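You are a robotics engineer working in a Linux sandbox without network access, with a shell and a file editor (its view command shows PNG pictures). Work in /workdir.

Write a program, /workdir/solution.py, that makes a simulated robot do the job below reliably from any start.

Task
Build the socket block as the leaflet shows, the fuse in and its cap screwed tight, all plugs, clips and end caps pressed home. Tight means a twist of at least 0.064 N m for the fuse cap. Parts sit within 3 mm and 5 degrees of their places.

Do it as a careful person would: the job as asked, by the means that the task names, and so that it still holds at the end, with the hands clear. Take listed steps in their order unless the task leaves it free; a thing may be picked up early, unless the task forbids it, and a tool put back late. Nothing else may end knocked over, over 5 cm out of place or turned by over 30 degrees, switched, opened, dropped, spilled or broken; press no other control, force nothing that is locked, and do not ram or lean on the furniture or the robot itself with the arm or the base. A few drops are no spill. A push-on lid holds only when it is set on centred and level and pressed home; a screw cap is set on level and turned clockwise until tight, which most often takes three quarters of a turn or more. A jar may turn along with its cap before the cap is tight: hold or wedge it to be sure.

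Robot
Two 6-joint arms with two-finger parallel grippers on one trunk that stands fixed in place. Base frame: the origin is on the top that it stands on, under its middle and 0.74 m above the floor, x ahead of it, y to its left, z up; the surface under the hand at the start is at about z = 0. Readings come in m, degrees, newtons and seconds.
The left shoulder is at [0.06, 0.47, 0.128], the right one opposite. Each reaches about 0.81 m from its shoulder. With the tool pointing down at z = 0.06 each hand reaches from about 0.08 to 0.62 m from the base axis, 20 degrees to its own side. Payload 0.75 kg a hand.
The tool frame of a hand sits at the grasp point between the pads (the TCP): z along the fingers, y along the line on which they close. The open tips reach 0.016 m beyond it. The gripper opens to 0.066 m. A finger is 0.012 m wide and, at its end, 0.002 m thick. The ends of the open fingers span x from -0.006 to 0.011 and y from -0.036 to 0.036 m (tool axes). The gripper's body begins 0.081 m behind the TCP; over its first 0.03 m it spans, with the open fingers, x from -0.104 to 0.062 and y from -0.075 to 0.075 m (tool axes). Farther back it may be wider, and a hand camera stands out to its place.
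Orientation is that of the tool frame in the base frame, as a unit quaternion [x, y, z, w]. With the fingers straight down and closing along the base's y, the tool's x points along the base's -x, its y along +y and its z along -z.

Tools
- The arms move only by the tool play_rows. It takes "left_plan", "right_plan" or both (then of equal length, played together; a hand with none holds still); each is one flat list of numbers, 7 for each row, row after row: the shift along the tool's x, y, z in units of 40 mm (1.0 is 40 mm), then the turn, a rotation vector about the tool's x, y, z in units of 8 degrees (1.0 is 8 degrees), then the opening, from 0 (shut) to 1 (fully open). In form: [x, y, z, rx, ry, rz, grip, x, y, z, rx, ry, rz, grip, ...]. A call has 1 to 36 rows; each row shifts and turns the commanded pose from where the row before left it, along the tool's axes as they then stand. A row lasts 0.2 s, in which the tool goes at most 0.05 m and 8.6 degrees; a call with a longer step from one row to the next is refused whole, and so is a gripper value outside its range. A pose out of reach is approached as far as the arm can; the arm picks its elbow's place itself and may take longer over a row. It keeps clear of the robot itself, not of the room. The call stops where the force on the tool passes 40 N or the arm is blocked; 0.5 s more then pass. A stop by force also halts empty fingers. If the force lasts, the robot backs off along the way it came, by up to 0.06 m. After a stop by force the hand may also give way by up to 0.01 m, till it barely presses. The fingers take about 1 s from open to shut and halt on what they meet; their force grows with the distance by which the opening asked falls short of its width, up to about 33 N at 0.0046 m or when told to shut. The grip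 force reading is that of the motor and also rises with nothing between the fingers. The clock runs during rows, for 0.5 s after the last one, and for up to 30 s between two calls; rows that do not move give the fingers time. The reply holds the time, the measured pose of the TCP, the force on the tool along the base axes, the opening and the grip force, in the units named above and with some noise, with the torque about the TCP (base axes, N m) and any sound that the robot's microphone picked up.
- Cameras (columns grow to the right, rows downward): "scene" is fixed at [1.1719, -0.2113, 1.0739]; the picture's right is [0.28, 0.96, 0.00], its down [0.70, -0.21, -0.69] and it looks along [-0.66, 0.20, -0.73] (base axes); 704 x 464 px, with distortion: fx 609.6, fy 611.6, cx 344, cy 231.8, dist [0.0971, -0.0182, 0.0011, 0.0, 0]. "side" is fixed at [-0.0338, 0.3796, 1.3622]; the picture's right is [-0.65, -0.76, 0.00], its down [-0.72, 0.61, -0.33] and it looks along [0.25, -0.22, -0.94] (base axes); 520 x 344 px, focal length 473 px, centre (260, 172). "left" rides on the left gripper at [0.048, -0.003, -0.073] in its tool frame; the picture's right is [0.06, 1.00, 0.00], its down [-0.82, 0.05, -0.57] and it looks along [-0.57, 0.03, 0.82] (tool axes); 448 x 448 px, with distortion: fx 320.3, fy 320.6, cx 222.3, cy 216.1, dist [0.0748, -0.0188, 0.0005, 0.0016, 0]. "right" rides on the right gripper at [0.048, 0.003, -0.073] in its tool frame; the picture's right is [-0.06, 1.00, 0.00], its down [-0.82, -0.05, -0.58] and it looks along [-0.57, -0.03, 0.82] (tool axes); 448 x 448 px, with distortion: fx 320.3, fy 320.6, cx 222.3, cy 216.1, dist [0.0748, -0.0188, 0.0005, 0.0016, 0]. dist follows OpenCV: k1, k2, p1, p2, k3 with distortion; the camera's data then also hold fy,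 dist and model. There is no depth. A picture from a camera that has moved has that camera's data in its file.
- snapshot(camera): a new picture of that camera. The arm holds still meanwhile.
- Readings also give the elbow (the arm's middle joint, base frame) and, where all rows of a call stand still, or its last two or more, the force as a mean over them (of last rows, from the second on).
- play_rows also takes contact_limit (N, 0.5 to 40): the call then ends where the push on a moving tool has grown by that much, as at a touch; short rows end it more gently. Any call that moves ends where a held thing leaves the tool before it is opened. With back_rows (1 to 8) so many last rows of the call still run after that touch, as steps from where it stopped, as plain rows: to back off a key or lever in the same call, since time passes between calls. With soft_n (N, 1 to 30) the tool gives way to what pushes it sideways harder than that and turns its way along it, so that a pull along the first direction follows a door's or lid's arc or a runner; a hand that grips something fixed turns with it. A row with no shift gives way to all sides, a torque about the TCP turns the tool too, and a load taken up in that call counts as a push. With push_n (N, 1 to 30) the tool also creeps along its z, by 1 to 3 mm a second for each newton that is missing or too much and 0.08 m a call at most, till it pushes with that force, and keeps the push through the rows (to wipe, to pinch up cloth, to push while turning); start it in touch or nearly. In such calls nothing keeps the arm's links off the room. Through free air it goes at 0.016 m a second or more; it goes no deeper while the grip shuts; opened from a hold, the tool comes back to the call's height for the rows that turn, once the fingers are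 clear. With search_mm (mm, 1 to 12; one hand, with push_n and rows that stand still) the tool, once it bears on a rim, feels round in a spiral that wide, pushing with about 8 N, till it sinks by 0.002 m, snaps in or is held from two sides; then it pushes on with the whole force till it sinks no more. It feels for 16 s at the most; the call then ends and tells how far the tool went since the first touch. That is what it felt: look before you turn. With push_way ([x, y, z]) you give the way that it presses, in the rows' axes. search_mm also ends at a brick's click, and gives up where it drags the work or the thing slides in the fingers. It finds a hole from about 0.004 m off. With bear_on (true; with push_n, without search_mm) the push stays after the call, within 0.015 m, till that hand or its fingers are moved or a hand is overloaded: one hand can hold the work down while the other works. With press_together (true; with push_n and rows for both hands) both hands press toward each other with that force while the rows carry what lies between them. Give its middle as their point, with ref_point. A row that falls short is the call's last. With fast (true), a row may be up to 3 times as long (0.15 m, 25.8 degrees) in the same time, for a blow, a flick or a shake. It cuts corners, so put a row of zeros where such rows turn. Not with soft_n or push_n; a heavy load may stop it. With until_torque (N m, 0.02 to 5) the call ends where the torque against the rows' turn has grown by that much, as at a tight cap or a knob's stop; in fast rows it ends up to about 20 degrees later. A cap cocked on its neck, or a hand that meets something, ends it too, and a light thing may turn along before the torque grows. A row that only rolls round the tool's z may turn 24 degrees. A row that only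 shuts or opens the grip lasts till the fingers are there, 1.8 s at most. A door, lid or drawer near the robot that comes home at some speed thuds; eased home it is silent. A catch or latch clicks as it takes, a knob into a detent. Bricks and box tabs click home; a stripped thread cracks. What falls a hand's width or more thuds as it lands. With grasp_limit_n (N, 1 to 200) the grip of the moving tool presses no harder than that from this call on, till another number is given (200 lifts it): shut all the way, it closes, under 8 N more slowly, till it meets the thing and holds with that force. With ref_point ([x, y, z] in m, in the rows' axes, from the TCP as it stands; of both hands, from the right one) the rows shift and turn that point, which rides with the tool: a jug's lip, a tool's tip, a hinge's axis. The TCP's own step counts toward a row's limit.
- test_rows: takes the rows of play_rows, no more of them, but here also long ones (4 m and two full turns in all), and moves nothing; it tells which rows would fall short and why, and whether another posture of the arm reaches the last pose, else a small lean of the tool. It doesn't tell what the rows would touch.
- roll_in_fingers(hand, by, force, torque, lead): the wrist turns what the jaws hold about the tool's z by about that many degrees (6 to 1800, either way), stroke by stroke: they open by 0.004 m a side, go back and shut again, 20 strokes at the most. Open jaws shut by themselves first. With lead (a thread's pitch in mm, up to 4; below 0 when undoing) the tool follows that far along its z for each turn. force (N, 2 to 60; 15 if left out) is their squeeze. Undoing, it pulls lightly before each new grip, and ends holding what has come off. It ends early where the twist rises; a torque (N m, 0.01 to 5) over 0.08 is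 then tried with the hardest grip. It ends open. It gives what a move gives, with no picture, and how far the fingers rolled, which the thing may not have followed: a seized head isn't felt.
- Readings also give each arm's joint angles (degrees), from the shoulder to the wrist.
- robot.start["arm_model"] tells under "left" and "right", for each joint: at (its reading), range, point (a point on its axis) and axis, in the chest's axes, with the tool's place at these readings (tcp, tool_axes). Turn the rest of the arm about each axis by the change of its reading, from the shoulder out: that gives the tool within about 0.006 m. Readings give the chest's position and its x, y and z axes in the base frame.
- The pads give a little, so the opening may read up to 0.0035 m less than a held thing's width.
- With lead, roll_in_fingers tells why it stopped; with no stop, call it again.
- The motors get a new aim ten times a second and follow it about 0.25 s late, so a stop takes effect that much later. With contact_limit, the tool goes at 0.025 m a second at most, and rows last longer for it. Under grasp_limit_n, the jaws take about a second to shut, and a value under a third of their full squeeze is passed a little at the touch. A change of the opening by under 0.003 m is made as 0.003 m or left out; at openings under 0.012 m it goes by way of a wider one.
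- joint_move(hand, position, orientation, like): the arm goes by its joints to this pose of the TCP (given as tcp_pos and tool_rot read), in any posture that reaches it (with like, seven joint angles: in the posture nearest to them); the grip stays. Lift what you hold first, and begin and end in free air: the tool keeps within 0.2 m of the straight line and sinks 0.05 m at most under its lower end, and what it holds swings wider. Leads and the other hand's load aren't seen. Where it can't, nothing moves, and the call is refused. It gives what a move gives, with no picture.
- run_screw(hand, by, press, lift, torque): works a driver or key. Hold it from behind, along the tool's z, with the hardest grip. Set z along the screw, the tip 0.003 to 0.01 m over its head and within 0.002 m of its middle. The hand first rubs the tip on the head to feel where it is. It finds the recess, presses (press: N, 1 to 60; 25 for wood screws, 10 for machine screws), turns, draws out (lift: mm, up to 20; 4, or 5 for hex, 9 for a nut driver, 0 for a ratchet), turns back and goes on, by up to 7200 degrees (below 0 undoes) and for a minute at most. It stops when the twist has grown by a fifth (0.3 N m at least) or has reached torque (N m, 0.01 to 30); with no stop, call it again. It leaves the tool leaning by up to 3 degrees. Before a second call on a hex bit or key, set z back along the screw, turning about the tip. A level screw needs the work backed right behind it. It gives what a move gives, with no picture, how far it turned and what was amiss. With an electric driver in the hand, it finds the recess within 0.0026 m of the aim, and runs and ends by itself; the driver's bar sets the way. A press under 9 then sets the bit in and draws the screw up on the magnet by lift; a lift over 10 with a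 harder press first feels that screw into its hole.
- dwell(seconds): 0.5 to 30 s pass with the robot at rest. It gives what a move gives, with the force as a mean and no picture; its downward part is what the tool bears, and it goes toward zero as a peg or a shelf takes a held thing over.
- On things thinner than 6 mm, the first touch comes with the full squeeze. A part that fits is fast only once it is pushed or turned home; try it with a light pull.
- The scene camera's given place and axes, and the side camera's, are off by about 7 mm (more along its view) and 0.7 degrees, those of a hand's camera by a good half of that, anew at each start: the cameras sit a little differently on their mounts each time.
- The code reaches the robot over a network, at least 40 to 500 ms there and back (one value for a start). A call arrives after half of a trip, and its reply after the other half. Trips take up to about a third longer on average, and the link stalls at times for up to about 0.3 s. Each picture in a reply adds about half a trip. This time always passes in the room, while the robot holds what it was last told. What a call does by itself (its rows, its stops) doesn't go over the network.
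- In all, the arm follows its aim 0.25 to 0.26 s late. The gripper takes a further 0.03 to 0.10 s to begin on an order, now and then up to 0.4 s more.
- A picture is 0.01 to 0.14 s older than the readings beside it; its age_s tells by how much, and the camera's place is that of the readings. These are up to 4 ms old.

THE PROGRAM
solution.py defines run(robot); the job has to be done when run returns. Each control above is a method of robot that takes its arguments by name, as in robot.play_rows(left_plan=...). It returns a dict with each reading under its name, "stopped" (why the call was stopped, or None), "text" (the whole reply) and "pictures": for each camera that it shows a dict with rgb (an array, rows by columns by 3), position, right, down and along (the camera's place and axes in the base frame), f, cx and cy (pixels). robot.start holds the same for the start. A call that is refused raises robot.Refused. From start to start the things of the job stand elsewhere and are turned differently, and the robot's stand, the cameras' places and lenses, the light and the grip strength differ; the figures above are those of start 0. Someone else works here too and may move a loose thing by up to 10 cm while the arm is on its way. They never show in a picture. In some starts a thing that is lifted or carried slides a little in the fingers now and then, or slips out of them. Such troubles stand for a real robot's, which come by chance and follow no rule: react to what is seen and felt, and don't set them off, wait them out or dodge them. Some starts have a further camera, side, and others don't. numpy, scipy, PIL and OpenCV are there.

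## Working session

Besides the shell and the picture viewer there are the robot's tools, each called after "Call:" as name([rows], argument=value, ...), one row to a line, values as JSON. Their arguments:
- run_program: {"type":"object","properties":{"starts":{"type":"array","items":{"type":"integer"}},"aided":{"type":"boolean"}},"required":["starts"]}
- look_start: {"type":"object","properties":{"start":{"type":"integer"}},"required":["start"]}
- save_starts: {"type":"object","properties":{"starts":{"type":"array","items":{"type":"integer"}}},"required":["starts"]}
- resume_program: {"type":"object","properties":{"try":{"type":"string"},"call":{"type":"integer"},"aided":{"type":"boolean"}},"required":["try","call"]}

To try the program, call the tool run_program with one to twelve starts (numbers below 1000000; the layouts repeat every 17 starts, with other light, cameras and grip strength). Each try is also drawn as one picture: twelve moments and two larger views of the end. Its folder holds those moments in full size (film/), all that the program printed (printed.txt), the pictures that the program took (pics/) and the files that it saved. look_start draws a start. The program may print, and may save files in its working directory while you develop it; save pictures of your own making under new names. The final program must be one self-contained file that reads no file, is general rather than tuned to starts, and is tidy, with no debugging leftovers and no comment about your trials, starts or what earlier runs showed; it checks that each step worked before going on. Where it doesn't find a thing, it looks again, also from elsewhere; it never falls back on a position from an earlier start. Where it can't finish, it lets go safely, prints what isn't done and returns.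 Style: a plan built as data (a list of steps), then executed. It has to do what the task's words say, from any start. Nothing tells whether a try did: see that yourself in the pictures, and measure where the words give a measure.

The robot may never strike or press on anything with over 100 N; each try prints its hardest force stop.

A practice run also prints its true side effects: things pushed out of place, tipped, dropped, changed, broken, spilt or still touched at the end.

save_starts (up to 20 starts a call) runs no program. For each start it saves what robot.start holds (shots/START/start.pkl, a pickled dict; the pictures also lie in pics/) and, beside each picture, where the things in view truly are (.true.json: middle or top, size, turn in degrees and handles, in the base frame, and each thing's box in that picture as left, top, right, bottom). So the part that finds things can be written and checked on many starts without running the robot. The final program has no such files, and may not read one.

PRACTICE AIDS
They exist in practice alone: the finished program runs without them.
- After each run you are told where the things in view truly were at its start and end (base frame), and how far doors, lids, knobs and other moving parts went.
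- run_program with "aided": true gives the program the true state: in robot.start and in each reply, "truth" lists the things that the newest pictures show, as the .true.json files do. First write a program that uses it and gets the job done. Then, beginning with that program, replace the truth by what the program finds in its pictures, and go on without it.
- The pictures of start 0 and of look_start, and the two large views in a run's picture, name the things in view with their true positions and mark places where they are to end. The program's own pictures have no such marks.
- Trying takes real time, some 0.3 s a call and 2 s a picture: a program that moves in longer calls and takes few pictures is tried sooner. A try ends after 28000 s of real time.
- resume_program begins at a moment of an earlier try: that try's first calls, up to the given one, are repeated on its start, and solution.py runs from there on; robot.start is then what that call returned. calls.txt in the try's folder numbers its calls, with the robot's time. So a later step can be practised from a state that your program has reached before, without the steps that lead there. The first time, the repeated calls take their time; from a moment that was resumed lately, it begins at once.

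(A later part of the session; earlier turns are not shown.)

```bash
cd /workdir && cat src/d_view.py src/e_calib.py src/f_arm.py
```

```text
# ---------------------------------------------------------------- pictures and fitting

class View:
    """One picture, its lens, and the best estimate of its camera's pose."""

    def __init__(self, picture):
        self.image = cv2.GaussianBlur(np.asarray(picture["rgb"]).astype(np.float32), (0, 0), 0.6)
        self.height, self.width = self.image.shape[:2]
        self.f = np.array([picture["f"], picture.get("fy", picture["f"])], float)
        self.centre = np.array([picture["cx"], picture["cy"]], float)
        self.dist = np.array(picture.get("dist", np.zeros(5)), float)
        u, _, vt = np.linalg.svd(np.c_[picture["right"], picture["down"], picture["along"]])
        self.read = pose(u @ vt, 1000 * np.array(picture["position"], float))
        self.pose = self.read
        self.free = np.zeros((self.height, self.width), np.uint8)
        self.free[3:-3, 3:-3] = 1
        self.cache = {}

    def project(self, points, camera=None):
        """Pixels and depths of points."""
        camera = self.pose if camera is None else camera
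        local = (points - camera[:3, 3]) @ camera[:3, :3]
        depth = np.maximum(local[..., 2], 1.0)
        x, y = local[..., 0] / depth, local[..., 1] / depth
        k1, k2, p1, p2 = self.dist[:4]
        r2 = np.minimum(x * x + y * y, 1.5)
        k = 1 + r2 * (k1 + k2 * r2)
        xy = np.clip(x * y, -1, 1)
        u = x * k + 2 * p1 * xy + p2 * (r2 + 2 * np.minimum(x * x, 1.5))
        v = y * k + 2 * p2 * xy + p1 * (r2 + 2 * np.minimum(y * y, 1.5))
        return np.stack([u, v], -1) * self.f + self.centre, depth

    def rays(self, pixels):
        K = np.array([[self.f[0], 0, self.centre[0]], [0, self.f[1], self.centre[1]], [0, 0, 1]])
        flat = cv2.undistortPoints(np.asarray(pixels, float).reshape(-1, 1, 2), K, self.dist)[:, 0]
        return np.c_[flat, np.ones(len(flat))] @ self.pose[:3, :3].T

    def at_height(self, pixels, z):
        d = self.rays(pixels)
        return self.pose[:3, 3] + d * ((z - self.pose[2, 3]) / np.minimum(d[:, 2], -1e-3))[:, None]

    def shows(self, pixels):
        """Which pixels lie in the picture and clear of the fingers."""
        u = np.clip(np.round(pixels[..., 0]), 0, self.width - 1).astype(int)
        v = np.clip(np.round(pixels[..., 1]), 0, self.height - 1).astype(int)
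        return self.free[v, u] > 0

    def mask_fingers(self, mount, width):
        outline = np.array([(8, 0, 16), (8, 2, 16), (13.6, 14, -12), (15, 80, -12), (-40, 80, -50), (-27.5, 7, -55), (-1.9, 0, 16)])
        for side in (-1, 1):
            points = (outline + (0, width / 2, 0)) * (1, side, 1)
            dense = np.concatenate([np.linspace(a, b, 8) for a, b in zip(points, np.roll(points, -1, 0))])
            polygon = np.round(self.project(dense, mount)[0]).astype(np.int32)
            cv2.fillPoly(self.free, [polygon], 0)
            cv2.polylines(self.free, [polygon], True, 0, 7)

    def sample(self, pixels, image=None):
        pixels = np.asarray(pixels, np.float32)
        flat = pixels.reshape(-1, 2)
        rows = -(-len(flat) // 512)
        padded = np.zeros((rows * 512, 2), np.float32)
        padded[:len(flat)] = flat
        out = cv2.remap(self.image if image is None else image, padded.reshape(rows, 512, 2), None,
                        cv2.INTER_LINEAR, borderMode=cv2.BORDER_REPLICATE)
        return out.reshape(rows * 512, -1)[:len(flat)].reshape(pixels.shape[:-1] + out.shape[2:])


class Trace:
    """The edge points of one body that a view should show, and the picture's edges that go with them."""

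    def __init__(self, view, camera, shape, T, blockers=()):
        eye = camera[:3, 3]
        local, weight, outward = shape.facing(apply(inv(T), eye))
        points = apply(T, local)
        pixels, depth = view.project(points, camera)
        keep = np.flatnonzero((weight > 0) & (depth > 20) & view.shows(pixels))
        keep = keep[~hidden(points[keep], eye, [(shape, T), *blockers])]
        along = view.project(points[keep] + 0.1 * shape.t[keep] @ T[:3, :3].T, camera)[0] - pixels[keep]
        size = np.linalg.norm(along, axis=1) * 10 * shape.length[keep]
        self.view, self.index, self.local, self.pixels = view, keep, local[keep], pixels[keep]
        self.along = unit(along)
        self.normal = self.along[:, ::-1] * (1, -1)
        self.weight = weight[keep] * np.minimum(size / 5, 1.5)
        outer = view.project(points[keep] + 0.1 * outward[keep] @ T[:3, :3].T, camera)[0] - self.pixels
        self.outline = outward[keep].any(1)
        self.normal[(outer * self.normal).sum(1) < 0] *= -1
        self.offset = self.strength = np.zeros(len(keep))

    def search(self, span):
        """Finds the likeliest edge within span pixels along each point's normal."""
        if not len(self.index):
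            return self
        steps = np.arange(-span - 2, span + 3, dtype=float)
        line = self.pixels[:, None, :] + steps[None, :, None] * self.normal[:, None, :]
        taps = line[:, :, None, :] + np.array([-1.6, 0, 1.6])[:, None] * self.along[:, None, None, :]
        profile = self.view.sample(taps).mean(2)
        slope = np.linalg.norm(profile[:, 2:] - profile[:, :-2], axis=2)
        contrast = slope / (profile[:, 1:-1].mean(2) + 60) * self.view.shows(line[:, 1:-1])
        mid, before, after = slope[:, 1:-1], slope[:, :-2], slope[:, 2:]
        peak = (mid >= before) & (mid > after) & (contrast[:, 1:-1] > 0.03)
        merit = np.minimum(contrast[:, 1:-1], 0.3) ** 0.6 * np.exp(-0.5 * (steps[2:-2] / (0.6 * span)) ** 2) * peak
        rows, best = np.arange(len(merit)), merit.argmax(1)
        a, b, c = before[rows, best], mid[rows, best], after[rows, best]
        self.offset = steps[2:-2][best] + np.clip(0.5 * (a - c) / np.minimum(a - 2 * b + c, -1e-6), -0.5, 0.5)
        self.strength = np.clip(contrast[rows, best + 1] / 0.12, 0, 1) * peak[rows, best]
        return self

    def equations(self, camera, T):
        """Misses in pixels, and their change with a step of the body and with one of the camera."""
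        points = apply(T, self.local)
        pixels, depth = self.view.project(points, camera)
        miss = ((pixels - self.pixels) * self.normal).sum(1) - self.offset
        flat = (pixels - self.view.centre) / self.view.f
        g = np.c_[self.normal, -(self.normal * flat).sum(1)] * (self.view.f[0] / depth)[:, None] @ camera[:3, :3].T
        by_body = np.c_[g, np.radians(np.cross(points - T[:3, 3], g))]
        by_camera = -np.c_[g, np.radians(np.cross(points - camera[:3, 3], g))]
        return miss, by_body, by_camera

    def support(self, tolerance=1.2):
        """The length of edge that the picture confirms, in points of weight one."""
        return float((self.weight * np.minimum(1, 2 * self.strength) * np.exp(-0.5 * (self.offset / tolerance) ** 2)).sum())


def spread(*sigmas):
    return np.diag(np.square(np.array(sigmas, float)))


def carried(cov, source, target):
    """The covariance of a step about the point source, as one about the point target."""
    M = np.eye(6)
    M[:3, 3:] = np.radians(np.cross(np.eye(3), target - source)).T
    return M @ cov @ M.T


class Node:
    """A pose that a fit may change: it starts at its prior, and without a covariance it is fixed."""

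    def __init__(self, T, cov=None, prior=None):
        self.T, self.cov = T, cov
        self.prior = T if prior is None else prior
        self.info = None if cov is None else np.linalg.inv(cov)
        self.support = self.expected = 0.0

    @property
    def share(self):
        return self.support / max(self.expected, 1.0)


def fit(terms, spans=(8, 5, 3, 2), blockers=()):
    """Lays the edges of bodies on those in pictures. A term is (view, camera node, shape, body node)."""
    nodes = list({id(n): n for term in terms for n in (term[1], term[3]) if n.info is not None}.values())
    slot = {id(n): slice(6 * i, 6 * i + 6) for i, n in enumerate(nodes)}
    H = np.eye(6 * len(nodes))
    for span in (*spans, None):
        traces = []
        for view, camera, shape, body in terms:
            others = [(s, b.T) for v, _, s, b in terms if v is view and s is not shape]
            traces.append(Trace(view, camera.T, shape, body.T, [*others, *blockers]).search(span or 3))
        for scale in (0.7, 0.4, 0.3) if span and nodes else ():
            H, b = np.zeros_like(H), np.zeros(len(H))
            for node in nodes:
                s = slot[id(node)]
                H[s, s] += node.info
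                b[s] += node.info @ gap(node.prior, node.T)
            for trace, (_, camera, _, body) in zip(traces, terms):
                miss, by_body, by_camera = trace.equations(camera.T, body.T)
                w = trace.weight * trace.strength / (1 + (miss / (scale * span)) ** 2) ** 2 / (0.6 + 0.1 * span * span)
                moving = [(slot[id(n)], J) for n, J in ((body, by_body), (camera, by_camera)) if id(n) in slot]
                for s, J in moving:
                    b[s] -= J.T @ (w * miss)
                    for s2, J2 in moving:
                        H[s, s2] += (J.T * w) @ J2
            step = np.linalg.solve(H, b)
            for node in nodes:
                node.T = moved(node.T, step[slot[id(node)]])
    cov = np.linalg.inv(H)
    for node in {id(n): n for term in terms for n in (term[1], term[3])}.values():
        mine = [t for t, term in zip(traces, terms) if node is term[1] or node is term[3]]
        node.support, node.expected = sum(t.support() for t in mine), sum(t.weight.sum() for t in mine)
        if id(node) in slot:
            node.cov = cov[slot[id(node)], slot[id(node)]]
    return traces


def edge_maps(view):
    """Edge contrast of the picture in eight directions, widened for a coarse search."""
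    if "edges" not in view.cache:
        image = cv2.GaussianBlur(view.image, (0, 0), 0.8)
        gx, gy = cv2.Sobel(image, -1, 1, 0) / 4, cv2.Sobel(image, -1, 0, 1) / 4
        xx, xy, yy = (gx * gx).sum(2), (gx * gy).sum(2), (gy * gy).sum(2)
        contrast = np.minimum(np.sqrt(xx + yy) / (image.mean(2) + 60), 0.2) / 0.2
        direction = np.arctan2(2 * xy, xx - yy)
        maps = []
        for k in range(8):
            layer = contrast * np.maximum(np.cos(direction - k * np.pi / 4), 0) ** 3 * view.free
            layer = cv2.GaussianBlur(cv2.dilate(layer.astype(np.float32), np.ones((3, 3))), (0, 0), 1.2)
            maps.append(layer - 0.7 * cv2.blur(layer, (25, 25)))
        view.cache["edges"] = np.array(maps) * view.free
    return view.cache["edges"]


def best_shifts(view, traces, radius, count=1):
    """The shifts in pixels that best lay the traces on the picture's edges, as (merit, shift)."""
    pixels, normal, weight = (np.concatenate([getattr(t, k) for t in traces]) for k in ("pixels", "normal", "weight"))
    if weight.sum() < 5:
        return []
    maps = np.pad(edge_maps(view), ((0, 0), (radius, radius), (radius, radius)))
    layer = np.round(np.arctan2(normal[:, 1], normal[:, 0]) * 8 / np.pi).astype(int) % 8
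    total = np.zeros((2 * radius + 1, 2 * radius + 1), np.float32)
    for (u, v), k, w in zip(np.round(pixels).astype(int), layer, weight):
        total += w * maps[k, v:v + 2 * radius + 1, u:u + 2 * radius + 1]
    out = []
    for _ in range(count):
        v, u = np.unravel_index(total.argmax(), total.shape)
        out.append((float(total[v, u] / weight.sum()), np.array([u - radius, v - radius], float)))
        cv2.circle(total, (int(u), int(v)), 6, -1e3, -1)
    return out


def find_camera(view, camera, cov, bodies, blockers=()):
    """The camera's pose from fixed bodies, searched widely round a guess."""
    guesses = []
    for roll, lift in itertools.product((-5, -2.5, 0, 2.5, 5), (-12, 0, 12)):
        trial = shift(z=lift) @ camera @ turn(EZ, roll)
        traces = [Trace(view, trial, s, T, [b for b in [*bodies, *blockers] if b[0] is not s]) for s, T in bodies]
        for merit, (du, dv) in best_shifts(view, traces, 60, 2):
            guesses.append((merit, trial @ pose(rotv(np.degrees([dv, -du, 0]) / (1.15 * view.f[0])))))
    best = Node(camera, cov)
    for _, guess in sorted(guesses, key=lambda g: -g[0])[:5]:
        node = Node(guess, cov, camera)
        fit([(view, node, s, Node(T)) for s, T in bodies], (10, 7, 5, 3), blockers)
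        if node.support > best.support:
            best = node
    return best


# ---------------------------------------------------------------- calibration

class Trouble(Exception):
    """A step did not go as planned."""


class Calibration:
    """A Kalman filter for the gap between what the arms read and where the cameras see them.

    Each arm has joint offsets, the give of its joints under load, a step of its tool and a step of its base.
    """
    SIGMAS = np.array([2.5] * 6 + [0, 0.1, 0.1, 0.3, 0.3, 0] + [1, 1, 1, 0.4, 0.4, 0.4] + [1.5, 1.5, 1.5, 0.3, 0.3, 0.3])
    NOISE = spread(0.25, 0.25, 0.25, 0.07, 0.07, 0.07)

    def __init__(self, base):
        self.base = base
        self.state = np.zeros((2, len(self.SIGMAS)))
        self.forget()

    def forget(self):
        """Keeps the estimate as a first guess, but no longer trusts it."""
        self.cov = np.diag(np.tile(self.SIGMAS, 2) ** 2)
        self.loosen(12, 1.0, 1.0)

    def loosen(self, slide, twist, height=0.0):
        """Allows for a move of the board."""
        n = len(self.SIGMAS)
        common = np.zeros((2 * n, 6))
        common[n - 6:n] = common[-6:] = np.eye(6)
        self.cov += common @ spread(slide, slide, height, 0, 0, twist) @ common.T

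    def frames(self, x):
        return pose(rotv(x[21:]), x[18:21]) @ self.base, pose(rotv(x[15:18]), x[12:15])

    def place(self, arm, q, x=None):
        """Where the tool truly is at these joint readings."""
        x = self.state[arm.index] if x is None else x
        base, tool = self.frames(x)
        return base @ arm.chain.forward(q + x[:6] + x[6:12] * arm.chain.loads(q))[0] @ tool

    def solve(self, arm, T):
        """The joint readings at which the tool truly is at T."""
        x = self.state[arm.index]
        base, tool = self.frames(x)
        q = arm.chain.inverse(inv(base) @ T @ inv(tool)) - x[:6]
        return q - x[6:12] * arm.chain.loads(q - x[6:12] * arm.chain.loads(q))

    def camera(self, arm, q):
        """The camera's expected pose as a node, and how that changes with the state."""
        x = self.state[arm.index]
        T = self.place(arm, q) @ arm.mount
        H = np.zeros((6,) + self.state.shape)
        for k, step in enumerate(0.01 * np.eye(len(x))):
            H[:, arm.index, k] = 100 * gap(self.place(arm, q, x + step) @ arm.mount, T)
        H = H.reshape(6, -1)
        return Node(T, H @ self.cov @ H.T + self.NOISE), H

    def learn(self, node, H):
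        """Takes in a camera's node after it was fitted to its picture."""
        gain = self.cov @ H.T @ node.info
        self.state += (gain @ gap(node.T, node.prior)).reshape(self.state.shape)
        self.cov -= gain @ (inv(node.info) - node.cov) @ gain.T


def finger_edges(side):
    edges = Shape(1.0)
    outline = [(13.6, 14 * side, -12), (8, 2 * side, 16)], [(8, 0, 16), (-1.9, 0, 16)], [(-1.9, 0, 16), (-20.3, 5.05 * side, -35)]
    for a, b in outline:
        edges.edge(a, b, EX - EZ)
    return edges.done()


def find_mount(view, given, width):
    """The hand camera's true place on its gripper, from the outline of the open fingers."""
    fingers = [(finger_edges(side), Node(shift(0, side * width / 2))) for side in (-1, 1)]
    cov = spread(4, 3, 5, 0.25, 0.25, 0.25)
    dark = copy.copy(view)
    lit = np.repeat(view.image.max(2)[:, :, None] > 82, 3, 2)
    dark.image = cv2.GaussianBlur(200 * lit.astype(np.float32), (0, 0), 1.0)
    tries = [Node(shift(*offset) @ given, cov, given) for offset in itertools.product((-4, 0, 4), repeat=3)]
    for node in tries:
        fit([(dark, node, *finger) for finger in fingers], (20, 14, 10, 7, 4))
    node = Node(max(tries, key=lambda n: n.support).T, cov, given)
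    fit([(view, node, *finger) for finger in fingers], (4, 3, 2, 2))
    return node


def find_base(view):
    """The base frame's pose in the board's frame, from the scene camera's picture."""
    guesses = []
    for x, y, yaw in itertools.product(range(250, 400, 45), range(-120, 200, 40), (-6, -3, 0, 3, 6)):
        camera = inv(shift(x, y) @ turn(EZ, yaw)) @ view.read
        traces = [Trace(view, camera, shape, np.eye(4)) for shape in (BOARD, RAIL)]
        for merit, offset in best_shifts(view, traces, 16):
            view.pose = camera
            middle = view.project(np.zeros((1, 3)))[0]
            guesses.append((merit, shift(*-view.at_height(middle + offset, 0)[0]) @ camera))
    tries = []
    for _, camera in sorted(guesses, key=lambda g: -g[0])[:8]:
        cov = carried(spread(20, 20, 1, 0.1, 0.1, 3), np.zeros(3), camera[:3, 3]) + spread(8, 8, 8, 0.7, 0.7, 0.7)
        tries.append(Node(camera, cov))
        fit([(view, tries[-1], shape, Node(np.eye(4))) for shape in (BOARD, RAIL)], (8, 6, 4, 3, 2))
    view.pose = max(tries, key=lambda n: n.support).T
    board = view.read @ inv(view.pose)
    x, y, _ = board[:3, 3]
    return inv(shift(x, y) @ turn(EZ, heading(board[:3, 0])))


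# ---------------------------------------------------------------- one arm

OPEN = 66.0


def read_pose(reply, hand):
    return pose(Rotation.from_quat(reply[hand + "_tool_rot"]).as_matrix(), 1000 * np.array(reply[hand + "_tcp_pos"], float))


class Arm:
    """Drives one arm in joint space, against the play that friction gives each joint."""
    PLAY = np.array([0.13, 0.35, 0.4, 0.13, 0.18, 0.13])
    PLAY_PER_LOAD = np.array([0, 0.08, 0, 0, 0, 0])
    STIFFNESS = np.array([0.75, 4.6, 3.96, 0.175, 0.65, 0.18])

    def __init__(self, robot, hand, calibration):
        start = robot.start
        self.robot, self.hand, self.calibration = robot, hand, calibration
        self.index, self.side = HANDS.index(hand), 1 if hand == "left" else -1
        self.chain = Chain(start["arm_model"][hand], pose(np.array(start["chest axes"], float).T,
                                                          1000 * np.array(start["chest position"], float)))
        self.limits = self.chain.limits + (6, -6)
        self.limits[2, 0], self.limits[4, 0] = 14, 14
        self.take(start)
        self.command, self.opening = self.reading, OPEN
        self.centre = np.zeros(6)
        view = View(start["pictures"][hand])
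        self.given_mount = inv(self.reading) @ view.read
        self.mount = find_mount(view, self.given_mount, self.width).T
        self.held = None
        self.parked = False

    def take(self, reply):
        self.reply = reply
        self.reading = read_pose(reply, self.hand)
        self.q = self.chain.inverse(self.reading)
        self.width = 1000 * reply[self.hand + "_width"]

    @property
    def tool(self):
        return self.place(self.q)

    def place(self, q):
        return self.calibration.place(self, q)

    def solve(self, T):
        """The joint readings for a true pose of the tool; NaN where the arm cannot take it."""
        q = self.calibration.solve(self, T)
        inside = ((q > self.limits[:, 0]) & (q < self.limits[:, 1])).all(-1)
        return np.where(inside[..., None], q, np.nan)

    def play(self, q):
        return self.PLAY + self.PLAY_PER_LOAD * np.abs(self.chain.loads(q))

    def send(self, commands, **options):
        """Plays commanded poses, one row each; returns why the robot stopped, or None."""
        rows, poses, last = [], [], self.command
        for T in commands:
            step = gap(T, last)
            count = max(1, int(np.ceil(max(norm(step[:3]) / 48, norm(step[3:]) / 8.3))))
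            for goal in [moved(last, step * (k + 1) / count) for k in range(count)]:
                local = inv(last) @ goal
                rows.append([*local[:3, 3] / 40, *logv(local) / 8, self.opening / OPEN])
                poses.append(goal)
                last = goal
        for k in range(0, len(rows), 36):
            plan = [float(v) for row in rows[k:k + 36] for v in row]
            self.take(self.robot.play_rows(**{self.hand + "_plan": plan}, **options))
            self.command = self.reading if self.reply["stopped"] else poses[k:k + 36][-1]
            if self.reply["stopped"]:
                return self.reply["stopped"]
        return None

    def follow(self, path, still=0, force=None, **options):
        """Takes the joints along a path, pressing with a force in newtons if one is given for each row.

        After a move through free air the joints' offsets are measured anew.
        """
        commands, anchor = [], self.q
        for k, q in enumerate(path):
            anchor = np.clip(anchor, q - 0.12, q + 0.12)
            way = (q - anchor) / 0.12
            lead = self.centre + way * self.play(q) + (0 if force is None else self.lead(q, force[k]))
            commands.append(self.chain.forward(q + lead)[0])
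        self.parked = False
        stopped = self.send(commands + commands[-1:] * still, **options)
        if force is None and not stopped:
            self.centre = np.clip(0.95 * self.centre + 0.65 * (path[-1] - self.q), -1.2, 1.2)
        return stopped

    def lead(self, q, force):
        """How far the joints' aim must lie ahead of them for the tool to press with this force."""
        local = self.calibration.base[:3, :3].T @ force
        return np.degrees(self.chain.jacobian(q)[:3].T @ local) / 1000 / self.STIFFNESS

    def grip(self, opening, **options):
        self.opening = float(np.clip(opening, 0, OPEN))
        self.send([self.command], **options)

    def spaced(self, stops, pace=40.0, twist=8.0):
        """Joint angles along straight joint moves through the stops, at most pace apart."""
        path = []
        for a, b in zip(stops, stops[1:]):
            T = self.chain.forward(np.linspace(a, b, 7))[0]
            steps = np.array([gap(B, A) for A, B in zip(T, T[1:])])
            count = 6 * max(np.linalg.norm(steps[:, :3], axis=1).max() / pace, np.linalg.norm(steps[:, 3:], axis=1).max() / twist)
            path += list(np.linspace(a, b, int(count) + 2)[1:])

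    def line(self, T, pace=10.0, start=None):
        """Joint angles along a straight move of the tool."""
        start = self.tool if start is None else start
        step = gap(T, start)
        count = int(max(norm(step[:3]) / pace, norm(step[3:]) / 5)) + 1
        path = self.calibration.solve(self, np.array([moved(start, step * (k + 1) / count) for k in range(count)]))
        if np.isnan(path).any():
            raise Trouble(f"the {self.hand} arm cannot reach that far")
        return path

    def settle(self, T, tolerance=0.6, tries=5, slack=(1, 1, 1)):
        """Brings the tool onto T by small corrections; slack widens the tolerance along each axis."""
        for k in range(tries):
            error = gap(T, self.tool)
            if max(norm(error[:3] / slack), 0.5 * norm(error[3:])) < tolerance * (1 + 0.15 * k):
                break
            self.follow(self.line(T, 40))

    def solids(self, q=None):
        """The gripper and the forearm as obstacles."""
        q = self.q if q is None else q
        T = self.place(q)
        base = self.calibration.frames(self.calibration.state[self.index])[0]
        points = apply(base, self.chain.forward(q)[1])
        out = [solid.at(T) for solid in make_gripper(round(self.width))]
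        for a, b in ((points[1], points[2]), (points[2], points[4])):
            out.append(Solid(corners((-45, -45, -40), (45, 45, norm(b - a) + 30))).at(pose(axes(b - a, np.cross(EZ, b - a)), a)))
        return out

    def snap(self):
        """A picture from the hand camera, with the fingers masked, and the joint readings that go with it."""
        view = View(self.robot.snapshot(camera=self.hand)["pictures"][self.hand])
        view.arm, view.q, view.opening = self, self.chain.inverse(view.read @ inv(self.given_mount)), self.width
        view.mask_fingers(self.mount, self.width)
        self.q = view.q
        return view
```

```bash
cd /workdir && cat src/g_find.py src/h_cell.py
```

```text
# ---------------------------------------------------------------- finding parts

# A tint is (log red/green, log blue/green, log brightness) in a picture that is balanced on the board's wood.
# A colour runs through three tints, from shade to glare, with a spread in hue and one in brightness.
COLOURS = {
    "table": ((-0.1, -0.12, 4.8), (-0.1, -0.11, 5.1), (-0.1, -0.11, 5.25), 0.03, 0.12),
    "board": ((0.24, -0.31, 4.5), (0.23, -0.32, 4.84), (0.22, -0.32, 4.95), 0.03, 0.12),
    "pine": ((0.27, -0.49, 4.12), (0.19, -0.39, 5.08), (0.13, -0.28, 5.3), 0.03, 0.12),
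    "metal": ((0.03, -0.05, 4.7), (0, 0, 5.4), (-0.06, 0.09, 5.66), 0.03, 0.12),
    "seam": ((-0.1, -0.11, 4.9), (0.2, -0.3, 4.8), (0.02, -0.04, 5.3), 0.04, 0.25),
    "black": ((0.19, -0.24, 3.56), (0, 0, 4.17), (0.02, -0.02, 4.54), 0.035, 0.2),
    "grey": ((0.07, -0.09, 4.14), (0.02, -0.04, 4.7), (-0.01, 0, 5.12), 0.03, 0.12),
    "white": ((0.08, -0.12, 4.86), (0.01, -0.04, 5.4), (-0.02, 0, 5.55), 0.03, 0.12),
    "cream": ((0.11, -0.24, 4.71), (0.04, -0.14, 5.35), (0.02, -0.1, 5.45), 0.03, 0.2),
    "red": ((1.01, -0.38, 4.04), (0.89, -0.11, 4.8), (0.35, -0.05, 5.11), 0.05, 0.15),
    "blue": ((-0.16, 0.28, 3.99), (-0.42, 0.43, 4.77), (-0.09, 0.18, 5.05), 0.035, 0.17),
    "green": ((-0.38, -0.49, 3.94), (-0.48, -0.36, 4.74), (-0.17, -0.17, 5.1), 0.04, 0.13),
    "yellow": ((0.22, -1.58, 4.69), (0.17, -1.12, 4.96), (0.14, -0.7, 5.16), 0.035, 0.25),
    "orange": ((0.74, -1.17, 3.86), (0.54, -0.65, 4.49), (0.42, -0.43, 4.9), 0.045, 0.3),
    "purple": ((0.31, 0.18, 4.2), (0.35, 0.52, 4.3), (0.24, 0.47, 4.9), 0.035, 0.16),
    "pink": ((0.56, 0, 4.5), (0.6, 0.13, 4.75), (0.42, 0.16, 5.3), 0.035, 0.14),
    "teal": ((-0.8, -0.08, 4.2), (-0.7, 0, 4.8), (-0.35, -0.01, 5.05), 0.04, 0.16),
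}
GROUNDS = ("table", "board", "pine", "metal", "seam")
SEAM, CLUTTER = 4, 5
BINS = np.array([(-1.5, 0.03, 100), (-1.8, 0.03, 90), (2.8, 0.14, 21)])


def tints(rgb):
    rgb = rgb + 8
    return np.log(np.stack([rgb[..., 0] / rgb[..., 1], rgb[..., 2] / rgb[..., 1], rgb.mean(-1)], -1))


@functools.lru_cache(maxsize=None)
def density(colour):
    """How likely each bin is for a colour."""
    grid = np.stack(np.meshgrid(*(lo + step * (np.arange(n) + 0.5) for lo, step, n in BINS), indexing="ij"), -1).reshape(-1, 3)
    shade, plain, glare, hue, brightness = COLOURS[colour]
    sigmas, total = np.array([hue, hue, brightness]), 0
    for mean in [*np.linspace(shade, plain, 5), *np.linspace(plain, glare, 5)]:
        d2 = (((grid - mean) / sigmas) ** 2).sum(1)
        total = total + (1 + d2 / 8) ** -5.5 + 0.015 * (1 + d2 / 48) ** -5.5
    return (0.1 * total / sigmas.prod()).astype(np.float32)


@functools.lru_cache(maxsize=None)
def evidence_table(colour):
    """From -1 to 1 for each ground and bin: how much a pixel speaks for a part of this colour."""
    own = density(colour)
    rest = 0.15 * np.max([density(c) for c in COLOURS if c != colour and c not in GROUNDS], axis=0) + 1.0
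    table, board, pine, metal, seam = (density(ground) for ground in GROUNDS)
    rows = []
    for behind in (table, board + 0.1 * pine, pine + 0.1 * board, metal, seam + 0.3 * (table + board + pine)):
        rows.append((own - 2 * behind - 0.4 * rest) / (own + 2 * behind + rest))
    return np.array(rows + [np.minimum(rows[0], 0.2) * 0.5])


def silhouette(view, solid, mask, value):
    """Paints a solid's outline into the mask."""
    points = solid.points
    if norm(solid.hi - solid.lo) > 120:
        points = np.concatenate([np.linspace(a, b, 12) for a, b in itertools.combinations(points, 2)])
    pixels, depth = view.project(points)
    pixels = pixels[depth > 12]
    if len(pixels) > 2:
        cv2.fillConvexPoly(mask, cv2.convexHull(np.round(np.clip(pixels, -2000, 2000) * 4).astype(np.int32)), value, cv2.LINE_8, 2)


def paint(view, rail, clutter, white):
    """Notes for each pixel what lies behind it on the bare bench, and its balanced colour; returns the balance."""
    ground = np.full((view.height, view.width), CLUTTER, np.uint8)
    for kind, solids in ((0, [TABLE]), (1, BOARD.solids[:1]), (2, BOARD.solids[1:]), (3, [s.at(rail) for s in RAIL.solids]), (CLUTTER, clutter)):
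        for solid in solids:
            silhouette(view, solid, ground, kind)
    sample = view.image[::4, ::4][((ground == 1) & (view.free > 0))[::4, ::4]]
    if len(sample):
        ratios = np.log((sample[:, :2] + 8) / (sample[:, 1:] + 8))
        sample = sample[((ratios > 0.03) & (ratios < 0.7)).all(1)]
    if len(sample) > 60:
        wood = np.median(sample, axis=0)
        share = 1.0 if white is None else len(sample) / (len(sample) + 1500)
        white = wood if white is None else wood ** share * white ** (1 - share)
    if white is not None:
        index = np.clip((tints(view.image * np.float32((150, 118, 84) / white)) - BINS[:, 0]) / BINS[:, 1], 0, BINS[:, 2] - 1).astype(int)
        view.bins = np.ravel_multi_index(tuple(np.moveaxis(index, -1, 0)), tuple(BINS[:, 2].astype(int))).astype(np.int32)
    view.ground = np.where((cv2.morphologyEx(ground, cv2.MORPH_GRADIENT, np.ones((3, 3))) > 0) & (ground != CLUTTER), SEAM, ground)
    return white


class Evidence:
    """What a view says of one colour, leaving out what known bodies explain."""

    def __init__(self, view, colour, known=()):
        self.view = view
        self.open = view.free.copy()
        for shape, T in known:
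            for solid in shape.solids:
                silhouette(view, solid.at(T), self.open, 0)
        raw = evidence_table(colour)[view.ground, view.bins]
        self.map = np.where(self.open > 0, raw, 0).astype(np.float32)
        self.outline = copy.copy(view)
        self.outline.image = cv2.GaussianBlur(np.repeat(100 * (1 + raw[:, :, None]), 3, 2).astype(np.float32), (0, 0), 1.0)

    def seen(self, point, radius):
        """The share of a ball round the point that the picture shows."""
        ring = point + radius * np.array([(0, 0, 0), (1, 0, 0), (-1, 0, 0), (0, 1, 0), (0, -1, 0)]) @ self.view.pose[:3, :3].T
        pixels, depth = self.view.project(ring)
        return float((self.view.shows(pixels) & (depth > 30)).mean())

    def cover(self, shape, T):
        """The sum of evidence within the body's outline, and the outline's area, in square millimetres."""
        mask = np.zeros(self.map.shape, np.uint8)
        for solid in shape.solids:
            silhouette(self.view, solid.at(T), mask, 1)
        scale = (self.view.project(T[:3, 3])[1] / self.view.f[0]) ** 2
        return scale * float(self.map[mask > 0].sum()), scale * float((mask & self.open).sum())


SEARCH = np.stack(np.meshgrid(np.arange(-280, 330, 4.0), np.arange(-540, 552, 4.0), (8, 18, 30, 46, 75), indexing="ij"), -1)


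def likely_spots(kind, evidences, count):
    """Places where several pictures agree on the part's colour, the strongest first."""
    total, weight = np.zeros(SEARCH.shape[:3], np.float32), np.zeros(SEARCH.shape[:3], np.float32)
    radius = 0.5 * np.sort(kind.half)[:2].mean()
    for e in evidences:
        if "search" not in e.view.cache:
            pixels, depth = e.view.project(SEARCH)
            index = np.flatnonzero(e.view.shows(pixels) & (depth > 50) & (depth < 480))
            e.view.cache["search"] = index, pixels.reshape(-1, 2)[index].astype(np.float32), float(np.median(np.r_[depth.ravel()[index], 300]))
        index, pixels, depth = e.view.cache["search"]
        if len(index):
            blurred = cv2.GaussianBlur(np.dstack([e.map, e.open.astype(np.float32)]), (0, 0), radius * e.view.f[0] / depth)
            values = e.view.sample(pixels, blurred)
            total.ravel()[index] += values[:, 0]
            weight.ravel()[index] += values[:, 1]
    merit = total / (weight + 1.0)
    flat, spots = merit.max(2), []
    for _ in range(count):
        i, j = np.unravel_index(flat.argmax(), flat.shape)
        if flat[i, j] < -0.05 + 0.15 * bool(spots):
            break
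        spots.append(SEARCH[i, j, merit[i, j].argmax()])
        cv2.circle(flat, (int(j), int(i)), int((kind.half.max() + 8) / 4), -1, -1)
    return spots


def clearest(evidences, point, radius, count):
    """The pictures that show a place best, from differing sides."""
    rated = [(e.seen(point, radius) ** 2 / norm(e.view.pose[:3, 3] - point), e, unit(e.view.pose[:3, 3] - point)) for e in evidences]
    rated, chosen = [r for r in rated if r[0] > 0.3 / 600], []
    while rated and len(chosen) < count:
        best = max(rated, key=lambda r: r[0] * min([1] + [0.3 + 2 * norm(r[2] - c[2]) for c in chosen]))
        chosen.append(best)
        rated = [r for r in rated if r is not best]
    return [c[1] for c in chosen]


@functools.lru_cache(maxsize=None)
def box_attitudes():
    """Orientations of a box that differ in outline, and which of them lie flat on a face."""
    ups = [(EX, True), (EY, True), (EZ, True)]
    for k in np.arange(40) + 0.5:
        z, a = k / 40, np.pi * (k * 0.618 % 1)
        ups.append((np.array([np.sqrt(1 - z * z) * np.cos(a), np.sqrt(1 - z * z) * np.sin(a), z]), False))
    for (a, b), tilt in itertools.product(itertools.permutations(np.eye(3), 2), (14, 30)):
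        ups.append((np.cos(np.radians(tilt)) * a + np.sin(np.radians(tilt)) * b, False))
    found = [(rot(EZ, yaw) @ axes(up, (0.3, 0.5, 0.8)).T, flat) for up, flat in ups for yaw in (range(0, 180, 10) if flat else range(0, 360, 20))]
    return np.array([f[0] for f in found]), np.array([f[1] for f in found])


def rough_poses(kind, evidences, spot, count):
    """Poses of the part's body near a spot whose outlines best cover its colour in the pictures."""
    turns, flat = box_attitudes()
    pitch = max(1.2, norm(kind.half) / 11)
    inner, outer = int(norm(kind.half) / pitch) + 1, 9
    cells = pitch * np.array(list(itertools.product(range(-inner, inner + 1), repeat=2)), np.float32)
    offsets = pitch * np.array(list(itertools.product(range(-5, 6), range(-5, 6), range(-5, 6))))
    total = np.zeros((len(turns), len(offsets)), np.float32)
    for e in evidences:
        frame = axes(spot - e.view.pose[:3, 3], EY)
        line = pitch * np.arange(-inner - outer, inner + outer + 1)
        plane = spot + line[:, None, None] * frame[:, 0] + line[None, :, None] * frame[:, 1]
        pixels, depth = e.view.project(plane)
        patch = e.view.sample(pixels, cv2.GaussianBlur(e.map, (0, 0), 0.4 * pitch * e.view.f[0] / depth.mean()))
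        windows = np.lib.stride_tricks.sliding_window_view(patch, (2 * inner + 1,) * 2).reshape(-1, len(cells))
        edges = (frame.T @ turns)[:, :2] * kind.half
        normals = np.stack([-edges[:, 1], edges[:, 0]], -1)
        widths = np.abs(normals @ edges).sum(2) + 1e-6
        inside = (np.abs((normals / widths[:, :, None]).astype(np.float32) @ cells.T) <= 1).all(1)
        i, j = np.clip(np.round(offsets @ frame[:, :2] / pitch).astype(int) + outer, 0, 2 * outer).T
        total += (inside.astype(np.float32) @ windows.T)[:, i * (2 * outer + 1) + j]
    lowest = spot[2] + offsets[:, 2] - (np.abs(turns[:, 2]) @ kind.half)[:, None]
    total = np.where(lowest > -pitch, total * np.where(flat, 1.04, 1.0)[:, None], -np.inf)
    merits, poses = total.max(1), []
    for k in np.argsort(-merits)[:150]:
        boxy = turns[k] * kind.half ** 2 @ turns[k].T
        if all(norm(boxy - other) > 0.12 * norm(kind.half) ** 2 * max(np.ptp(kind.half) / kind.half.max(), 0.1) for other, _ in poses):
            poses.append((boxy, pose(turns[k], spot + offsets[total[k].argmax()])))
        if len(poses) == count:
            break
    return [T for _, T in poses]


LOOSE, FLAT = spread(5, 5, 5, 10, 10, 10), spread(5, 5, 0.1, 0.1, 0.1, 10)


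def mark_contrast(kind, T, view, blockers):
    """How much brighter the part's mark is than the place opposite it, or 0 where they do not show."""
    points, eye = apply(T, np.r_[kind.mark, kind.mark @ HALF_TURN]), view.pose[:3, 3]
    pixels = view.project(points)[0]
    if unit(eye - points[0]) @ T[:3, 2] < 0.3 or not view.shows(pixels).all() or hidden(points, eye, blockers).any():
        return 0.0
    mark, opposite = view.sample(pixels).reshape(2, -1).mean(1) + 8
    return float(np.clip(np.log(mark / opposite), -0.3, 0.3))


class Sighting:
    """A pose of a part, fitted to pictures and rated by them."""

    def __init__(self, kind, T, evidences, blockers, spans=(3, 2), cov=LOOSE):
        self.kind, self.node = kind, Node(T, cov)
        self.traces = fit([(e.view, Node(e.view.pose), kind.shape, self.node) for e in evidences], spans, blockers)
        self.T = self.node.T
        covers = np.array([e.cover(kind.shape, self.T) for e in evidences])
        self.fill = covers[:, 0].sum() / max(covers[:, 1].sum(), 1)
        self.edges = self.node.share
        self.quality = self.fill + 2 * self.edges
        self.merit = self.node.support - 0.4 * self.node.expected + 0.04 * covers[:, 0].sum()
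        if kind.mark is not None:
            self.merit += 60 * sum(mark_contrast(kind, self.T, e.view, blockers) for e in evidences)


def outlined(kind, T, evidences, blockers):
    """The pose at which the part's body best follows the border of its colour."""
    node = Node(T, LOOSE)
    fit([(e.outline, Node(e.view.pose), kind.hull, node) for e in evidences], (6, 4, 3), blockers)
    return node


def resting(kind, T):
    """The pose at which the part lies flat on the board or the table, if that is near T."""
    k = np.abs(T[2, :3]).argmax()
    up = T[:3, k] * np.sign(T[2, k])
    level = min((0.0, BOARD_TOP), key=lambda z: abs(z + kind.half[k] - T[2, 3]))
    if angle_between(up, EZ) < 12 and abs(level + kind.half[k] - T[2, 3]) < 4:
        return pose(rotv(unit(np.cross(up, EZ)) * angle_between(up, EZ)) @ T[:3, :3], (*T[:2, 3], level + kind.half[k]))
    return None


def refined(kind, T, evidences, blockers, spans=(3, 2)):
    """A sighting near T; one that lies flat is preferred where it explains the pictures as well."""
    free = Sighting(kind, T, evidences, blockers, spans)
    flat = resting(kind, free.T)
    if flat is not None:
        flat = Sighting(kind, flat, evidences, blockers, spans, FLAT)
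        if flat.merit > free.merit - 0.03 * free.node.expected:
            return flat
    return free


def identify(kind, T, evidences, blockers):
    """The likeliest way round that the part lies in this place; its lead over the next is noted."""
    turns = [R for R in kind.lookalikes if not kind.stands or R[2, 2] > 0 or abs(T[2, 2]) < 0.8]
    tries = [Sighting(kind, T @ pose(R), evidences, blockers, (4, 3) if np.abs(np.abs(R) @ kind.half - kind.half).max() > 1 else (3,))
             for R in turns]
    tries.sort(key=lambda s: -s.merit)
    best = refined(kind, tries[0].T, evidences, blockers)
    best.lead = min([tries[0].merit - s.merit for s in tries[1:] if not kind.agree(s.T, best.T)], default=100)
    return best


def examine(kind, evidences, spot, blockers):
    """The best sighting of a part near a spot."""
    chosen = clearest(evidences, spot, norm(kind.half), 5)
    if len(chosen) < 2:
        return None
    nodes = [outlined(kind, T, chosen, blockers) for T in rough_poses(kind, chosen, spot, 4)]
    best = max(nodes, key=lambda n: sum(e.cover(kind.hull, n.T)[0] for e in chosen) * (0.5 + n.share))
    return identify(kind, best.T, chosen, blockers)


def search(kind, views, known, near=None):
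    """The best sighting of a part that is none of the known bodies, or None."""
    evidences = [Evidence(view, kind.colour, known) for view in views]
    best = None
    for spot in likely_spots(kind, evidences, 4):
        found = examine(kind, evidences, spot, [*known, (BOARD, np.eye(4))])
        if found and (best is None or found.quality > best.quality):
            best = found
        if best and best.quality > 2.1:
            break
    return best


# ---------------------------------------------------------------- the work cell: seeing and moving

# Where the left camera looks (x, y) and which way it faces; the right one mirrors that.
SURVEY = ((180, 420, 150), (120, 180, 120), (-120, 180, 90), (0, 180, 60), (-60, 300, 0), (-120, 90, 0), (0, 420, -60),
          (180, 420, -90), (-120, 420, -90), (60, 150, -90), (120, 300, -180))


@functools.lru_cache(maxsize=None)
def gripper_skin(width, sweep=0.0):
    """Points on the gripper, and the room that each needs beyond the fingertips'."""
    solids = make_gripper(width, sweep)
    spacings = (4, 13, 4, 13, 22, 18, 40)
    skins = [solid.skin(spacing) for solid, spacing in zip(solids, spacings)]
    return np.concatenate(skins), np.concatenate([np.full(len(s), min(0.4 * (d - 4), 7)) for s, d in zip(skins, spacings)])


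class Part:
    """One part of the kit: T is its pose where it rests, grasp the tool's pose in its frame while it is held."""

    def __init__(self, name):
        self.name, self.kind = name, KINDS[name]
        self.T = self.grasp = None
        self.placed, self.lead, self.failures = False, 0.0, []

    @property
    def body(self):
        return self.kind.shape, self.T

    def solids(self, T=None):
        return [solid.at(self.T if T is None else T) for solid in self.kind.shape.solids]


class Cell:
    """Both arms, and what is known of the table."""

    def __init__(self, robot):
        self.robot = robot
        self.calibration = Calibration(find_base(View(robot.start["pictures"]["scene"])))
        self.arms = [Arm(robot, hand, self.calibration) for hand in HANDS]
        self.rail = Node(np.eye(4), spread(0.7, 0.7, 0.05, 0.02, 0.02, 0.25))
        self.parts = []
        self.white = dict.fromkeys(HANDS)
        self.clutter = make_surroundings() + [solid.at(self.calibration.base) for solid in make_robot_feet()]

    def other(self, arm):
        return self.arms[1 - arm.index]

    def resting(self, but=()):
        return [part for part in self.parts if part.T is not None and part not in but]

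    def obstacles(self, arm=None, but=()):
        """All that stands on the table, and the other arm if one is named."""
        solids = BOARD.solids + [solid.at(self.rail.T) for solid in RAIL.solids] + self.clutter
        return sum((part.solids() for part in self.resting(but)), solids + (self.other(arm).solids() if arm else []))

    def room(self, arm, path, solids):
        """The clearance of the hand and its load at each of the joint angles."""
        points, pad = gripper_skin(round(max(arm.width, arm.opening)))
        if arm.held is not None:
            load = apply(inv(arm.held.grasp), arm.held.kind.skin)
            points, pad = np.r_[points, load], np.r_[pad, np.zeros(len(load))]
        return (clearance(apply(arm.place(path), points), solids) - pad).min(-1)

    def route(self, arm, goal):
        """Stops of a free way from the arm's joints to the goal's, or None."""
        solids = self.obstacles(arm)
        ends = np.array([arm.q, goal])
        tools = arm.place(ends)
        wanted = np.minimum(self.room(arm, ends, solids) - 1, 14)
        options = [[]]
        for lift in (25, 60, 110, 170):
            height = tools[:, 2, 3].max() + lift
            a, b = (arm.solve(shift(z=height - T[2, 3]) @ T) for T in tools)
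            options += [[a], [b], [a, b]]
        rest = self.rest(arm)
        backs = [arm.solve(T @ shift(z=-60)) for T in tools]
        options += [[backs[0]], [backs[1]], backs, [rest], [backs[0], rest], [rest, backs[1]], [backs[0], rest, backs[1]]]
        for vias in options:
            stops = [arm.q, *vias, goal]
            if not np.isnan(stops).any():
                path = arm.spaced(stops, 16, 7)
                away = np.linalg.norm(arm.place(path)[:, None, :3, 3] - tools[:, :3, 3], axis=2)
                if (self.room(arm, path, solids) > np.minimum((wanted + 0.15 * away).min(1), 14)).all():
                    return stops
        return None

    def travel(self, arm, goal, still=1):
        stops = self.route(arm, goal)
        if stops is None:
            raise Trouble(f"no free way for the {arm.hand} arm")
        if arm.follow(arm.spaced(stops), still):
            raise Trouble(f"the {arm.hand} arm met something")

    def rest(self, arm):
        return np.array([-22.0 * arm.side, -88, 80, 0, 98, 0])

    def park(self, arm):
        if not arm.parked:
            self.travel(arm, self.rest(arm), 0)
            arm.parked = True

    def register(self, view, guess=None, wide=False):
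        """Fits the picture's camera to the board and the rail, from what the readings lead one to expect."""
        node, H = self.calibration.camera(view.arm, view.q)
        blockers = [part.body for part in self.resting()]
        if wide:
            guess = find_camera(view, node.T, node.cov, [(BOARD, np.eye(4)), (RAIL, self.rail.T)], blockers).T
        node.T = node.T if guess is None else guess
        rail = Node(self.rail.T, spread(0.5, 0.5, 0.05, 0.02, 0.02, 0.2))
        fit([(view, node, BOARD, Node(np.eye(4))), (view, node, RAIL, rail)], (6, 4, 3, 2), blockers)
        error = gap(node.T, node.prior)
        node.surprise = float(np.sqrt(error @ node.info @ error))
        node.trusted = node.support > 25 and node.share > 0.45 and node.surprise < 6
        return node, H

    def locate(self, view, guess=None):
        """Sets the picture's camera pose, and learns from it."""
        node, H = self.register(view)
        if guess is not None:
            node = max(node, self.register(view, guess)[0], key=lambda n: n.support * n.trusted)
        if node.trusted:
            self.calibration.learn(node, H)
        view.node, view.pose = node, node.T if node.trusted else node.prior
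        return view

    def develop(self, view):
        self.white[view.arm.hand] = paint(view, self.rail.T, self.clutter, self.white[view.arm.hand])
        return view

    def calibrate(self, views):
        """Finds the arms' errors from pictures of which no camera pose is known yet, the clearest first."""
        found = [(view, self.register(view, wide=True)[0]) for view in views]
        found.sort(key=lambda pair: -pair[1].share * min(pair[1].support, 300))
        for view, node in found:
            self.locate(view, node.T)
        for _ in range(2):
            self.calibration.forget()
            for view, _ in found:
                self.locate(view, view.pose)

    def sights(self, arm, point, distance, bearing, leans=(0,)):
        """Joint angles that show the point above the fingertips, best first; bearing is the way the camera faces."""
        ray = apply(arm.mount, distance * unit(np.array([0, -0.28, 1])))
        turns = np.array([(yaw, lean) for yaw in range(-180, 180, 15) for lean in (*leans, 15, -15, 30)])
        T = np.tile(np.eye(4), (len(turns), 1, 1))
        T[:, :3, :3] = spins(2, bearing + turns[:, 0]) @ spins(1, -turns[:, 1]) @ DOWN
        T[:, :3, 3] = point - T[:, :3, :3] @ ray
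        q = arm.solve(T)
        cost = np.abs(turns[:, 0]) + 3 * np.abs(turns[:, 1] - leans[0])
        return [q[k] for k in np.argsort(cost) if not np.isnan(q[k]).any()]

    def look(self, arm, point, distance, bearing, leans=(0,)):
        solids = self.obstacles(arm)
        for q in self.sights(arm, np.asarray(point, float), distance, bearing, leans):
            if self.room(arm, q, solids) > 14 and self.route(arm, q) is not None:
                self.travel(arm, q, 2)
                return arm.snap()
        raise Trouble(f"the {arm.hand} camera finds no place to look from")

    def see(self, arm, point, distance, bearing, leans=(0,)):
        return self.develop(self.locate(self.look(arm, point, distance, bearing, leans)))

    def survey(self):
        """Pictures of the whole table from both hands."""
        views = []
        for arm in self.arms:
            self.park(self.other(arm))
            views += [self.look(arm, (x, y * arm.side, BOARD_TOP), 340, bearing * arm.side, (-15,)) for x, y, bearing in SURVEY]
            self.park(arm)
        self.calibrate(views)
        return [self.develop(view) for view in views]

    def find_all(self, parts, views):
        for part in parts:
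            found = search(part.kind, views, [p.body for p in self.resting()])
            part.T = found.T if found and found.quality > 1.3 else None
        for part in parts:
            if part.T is not None:
                known = [p.body for p in self.resting([part])]
                evidences = clearest([Evidence(view, part.kind.colour, known) for view in views], part.T[:3, 3], norm(part.kind.half), 8)
                part.T = identify(part.kind, part.T, evidences, [*known, (BOARD, np.eye(4))]).T
```

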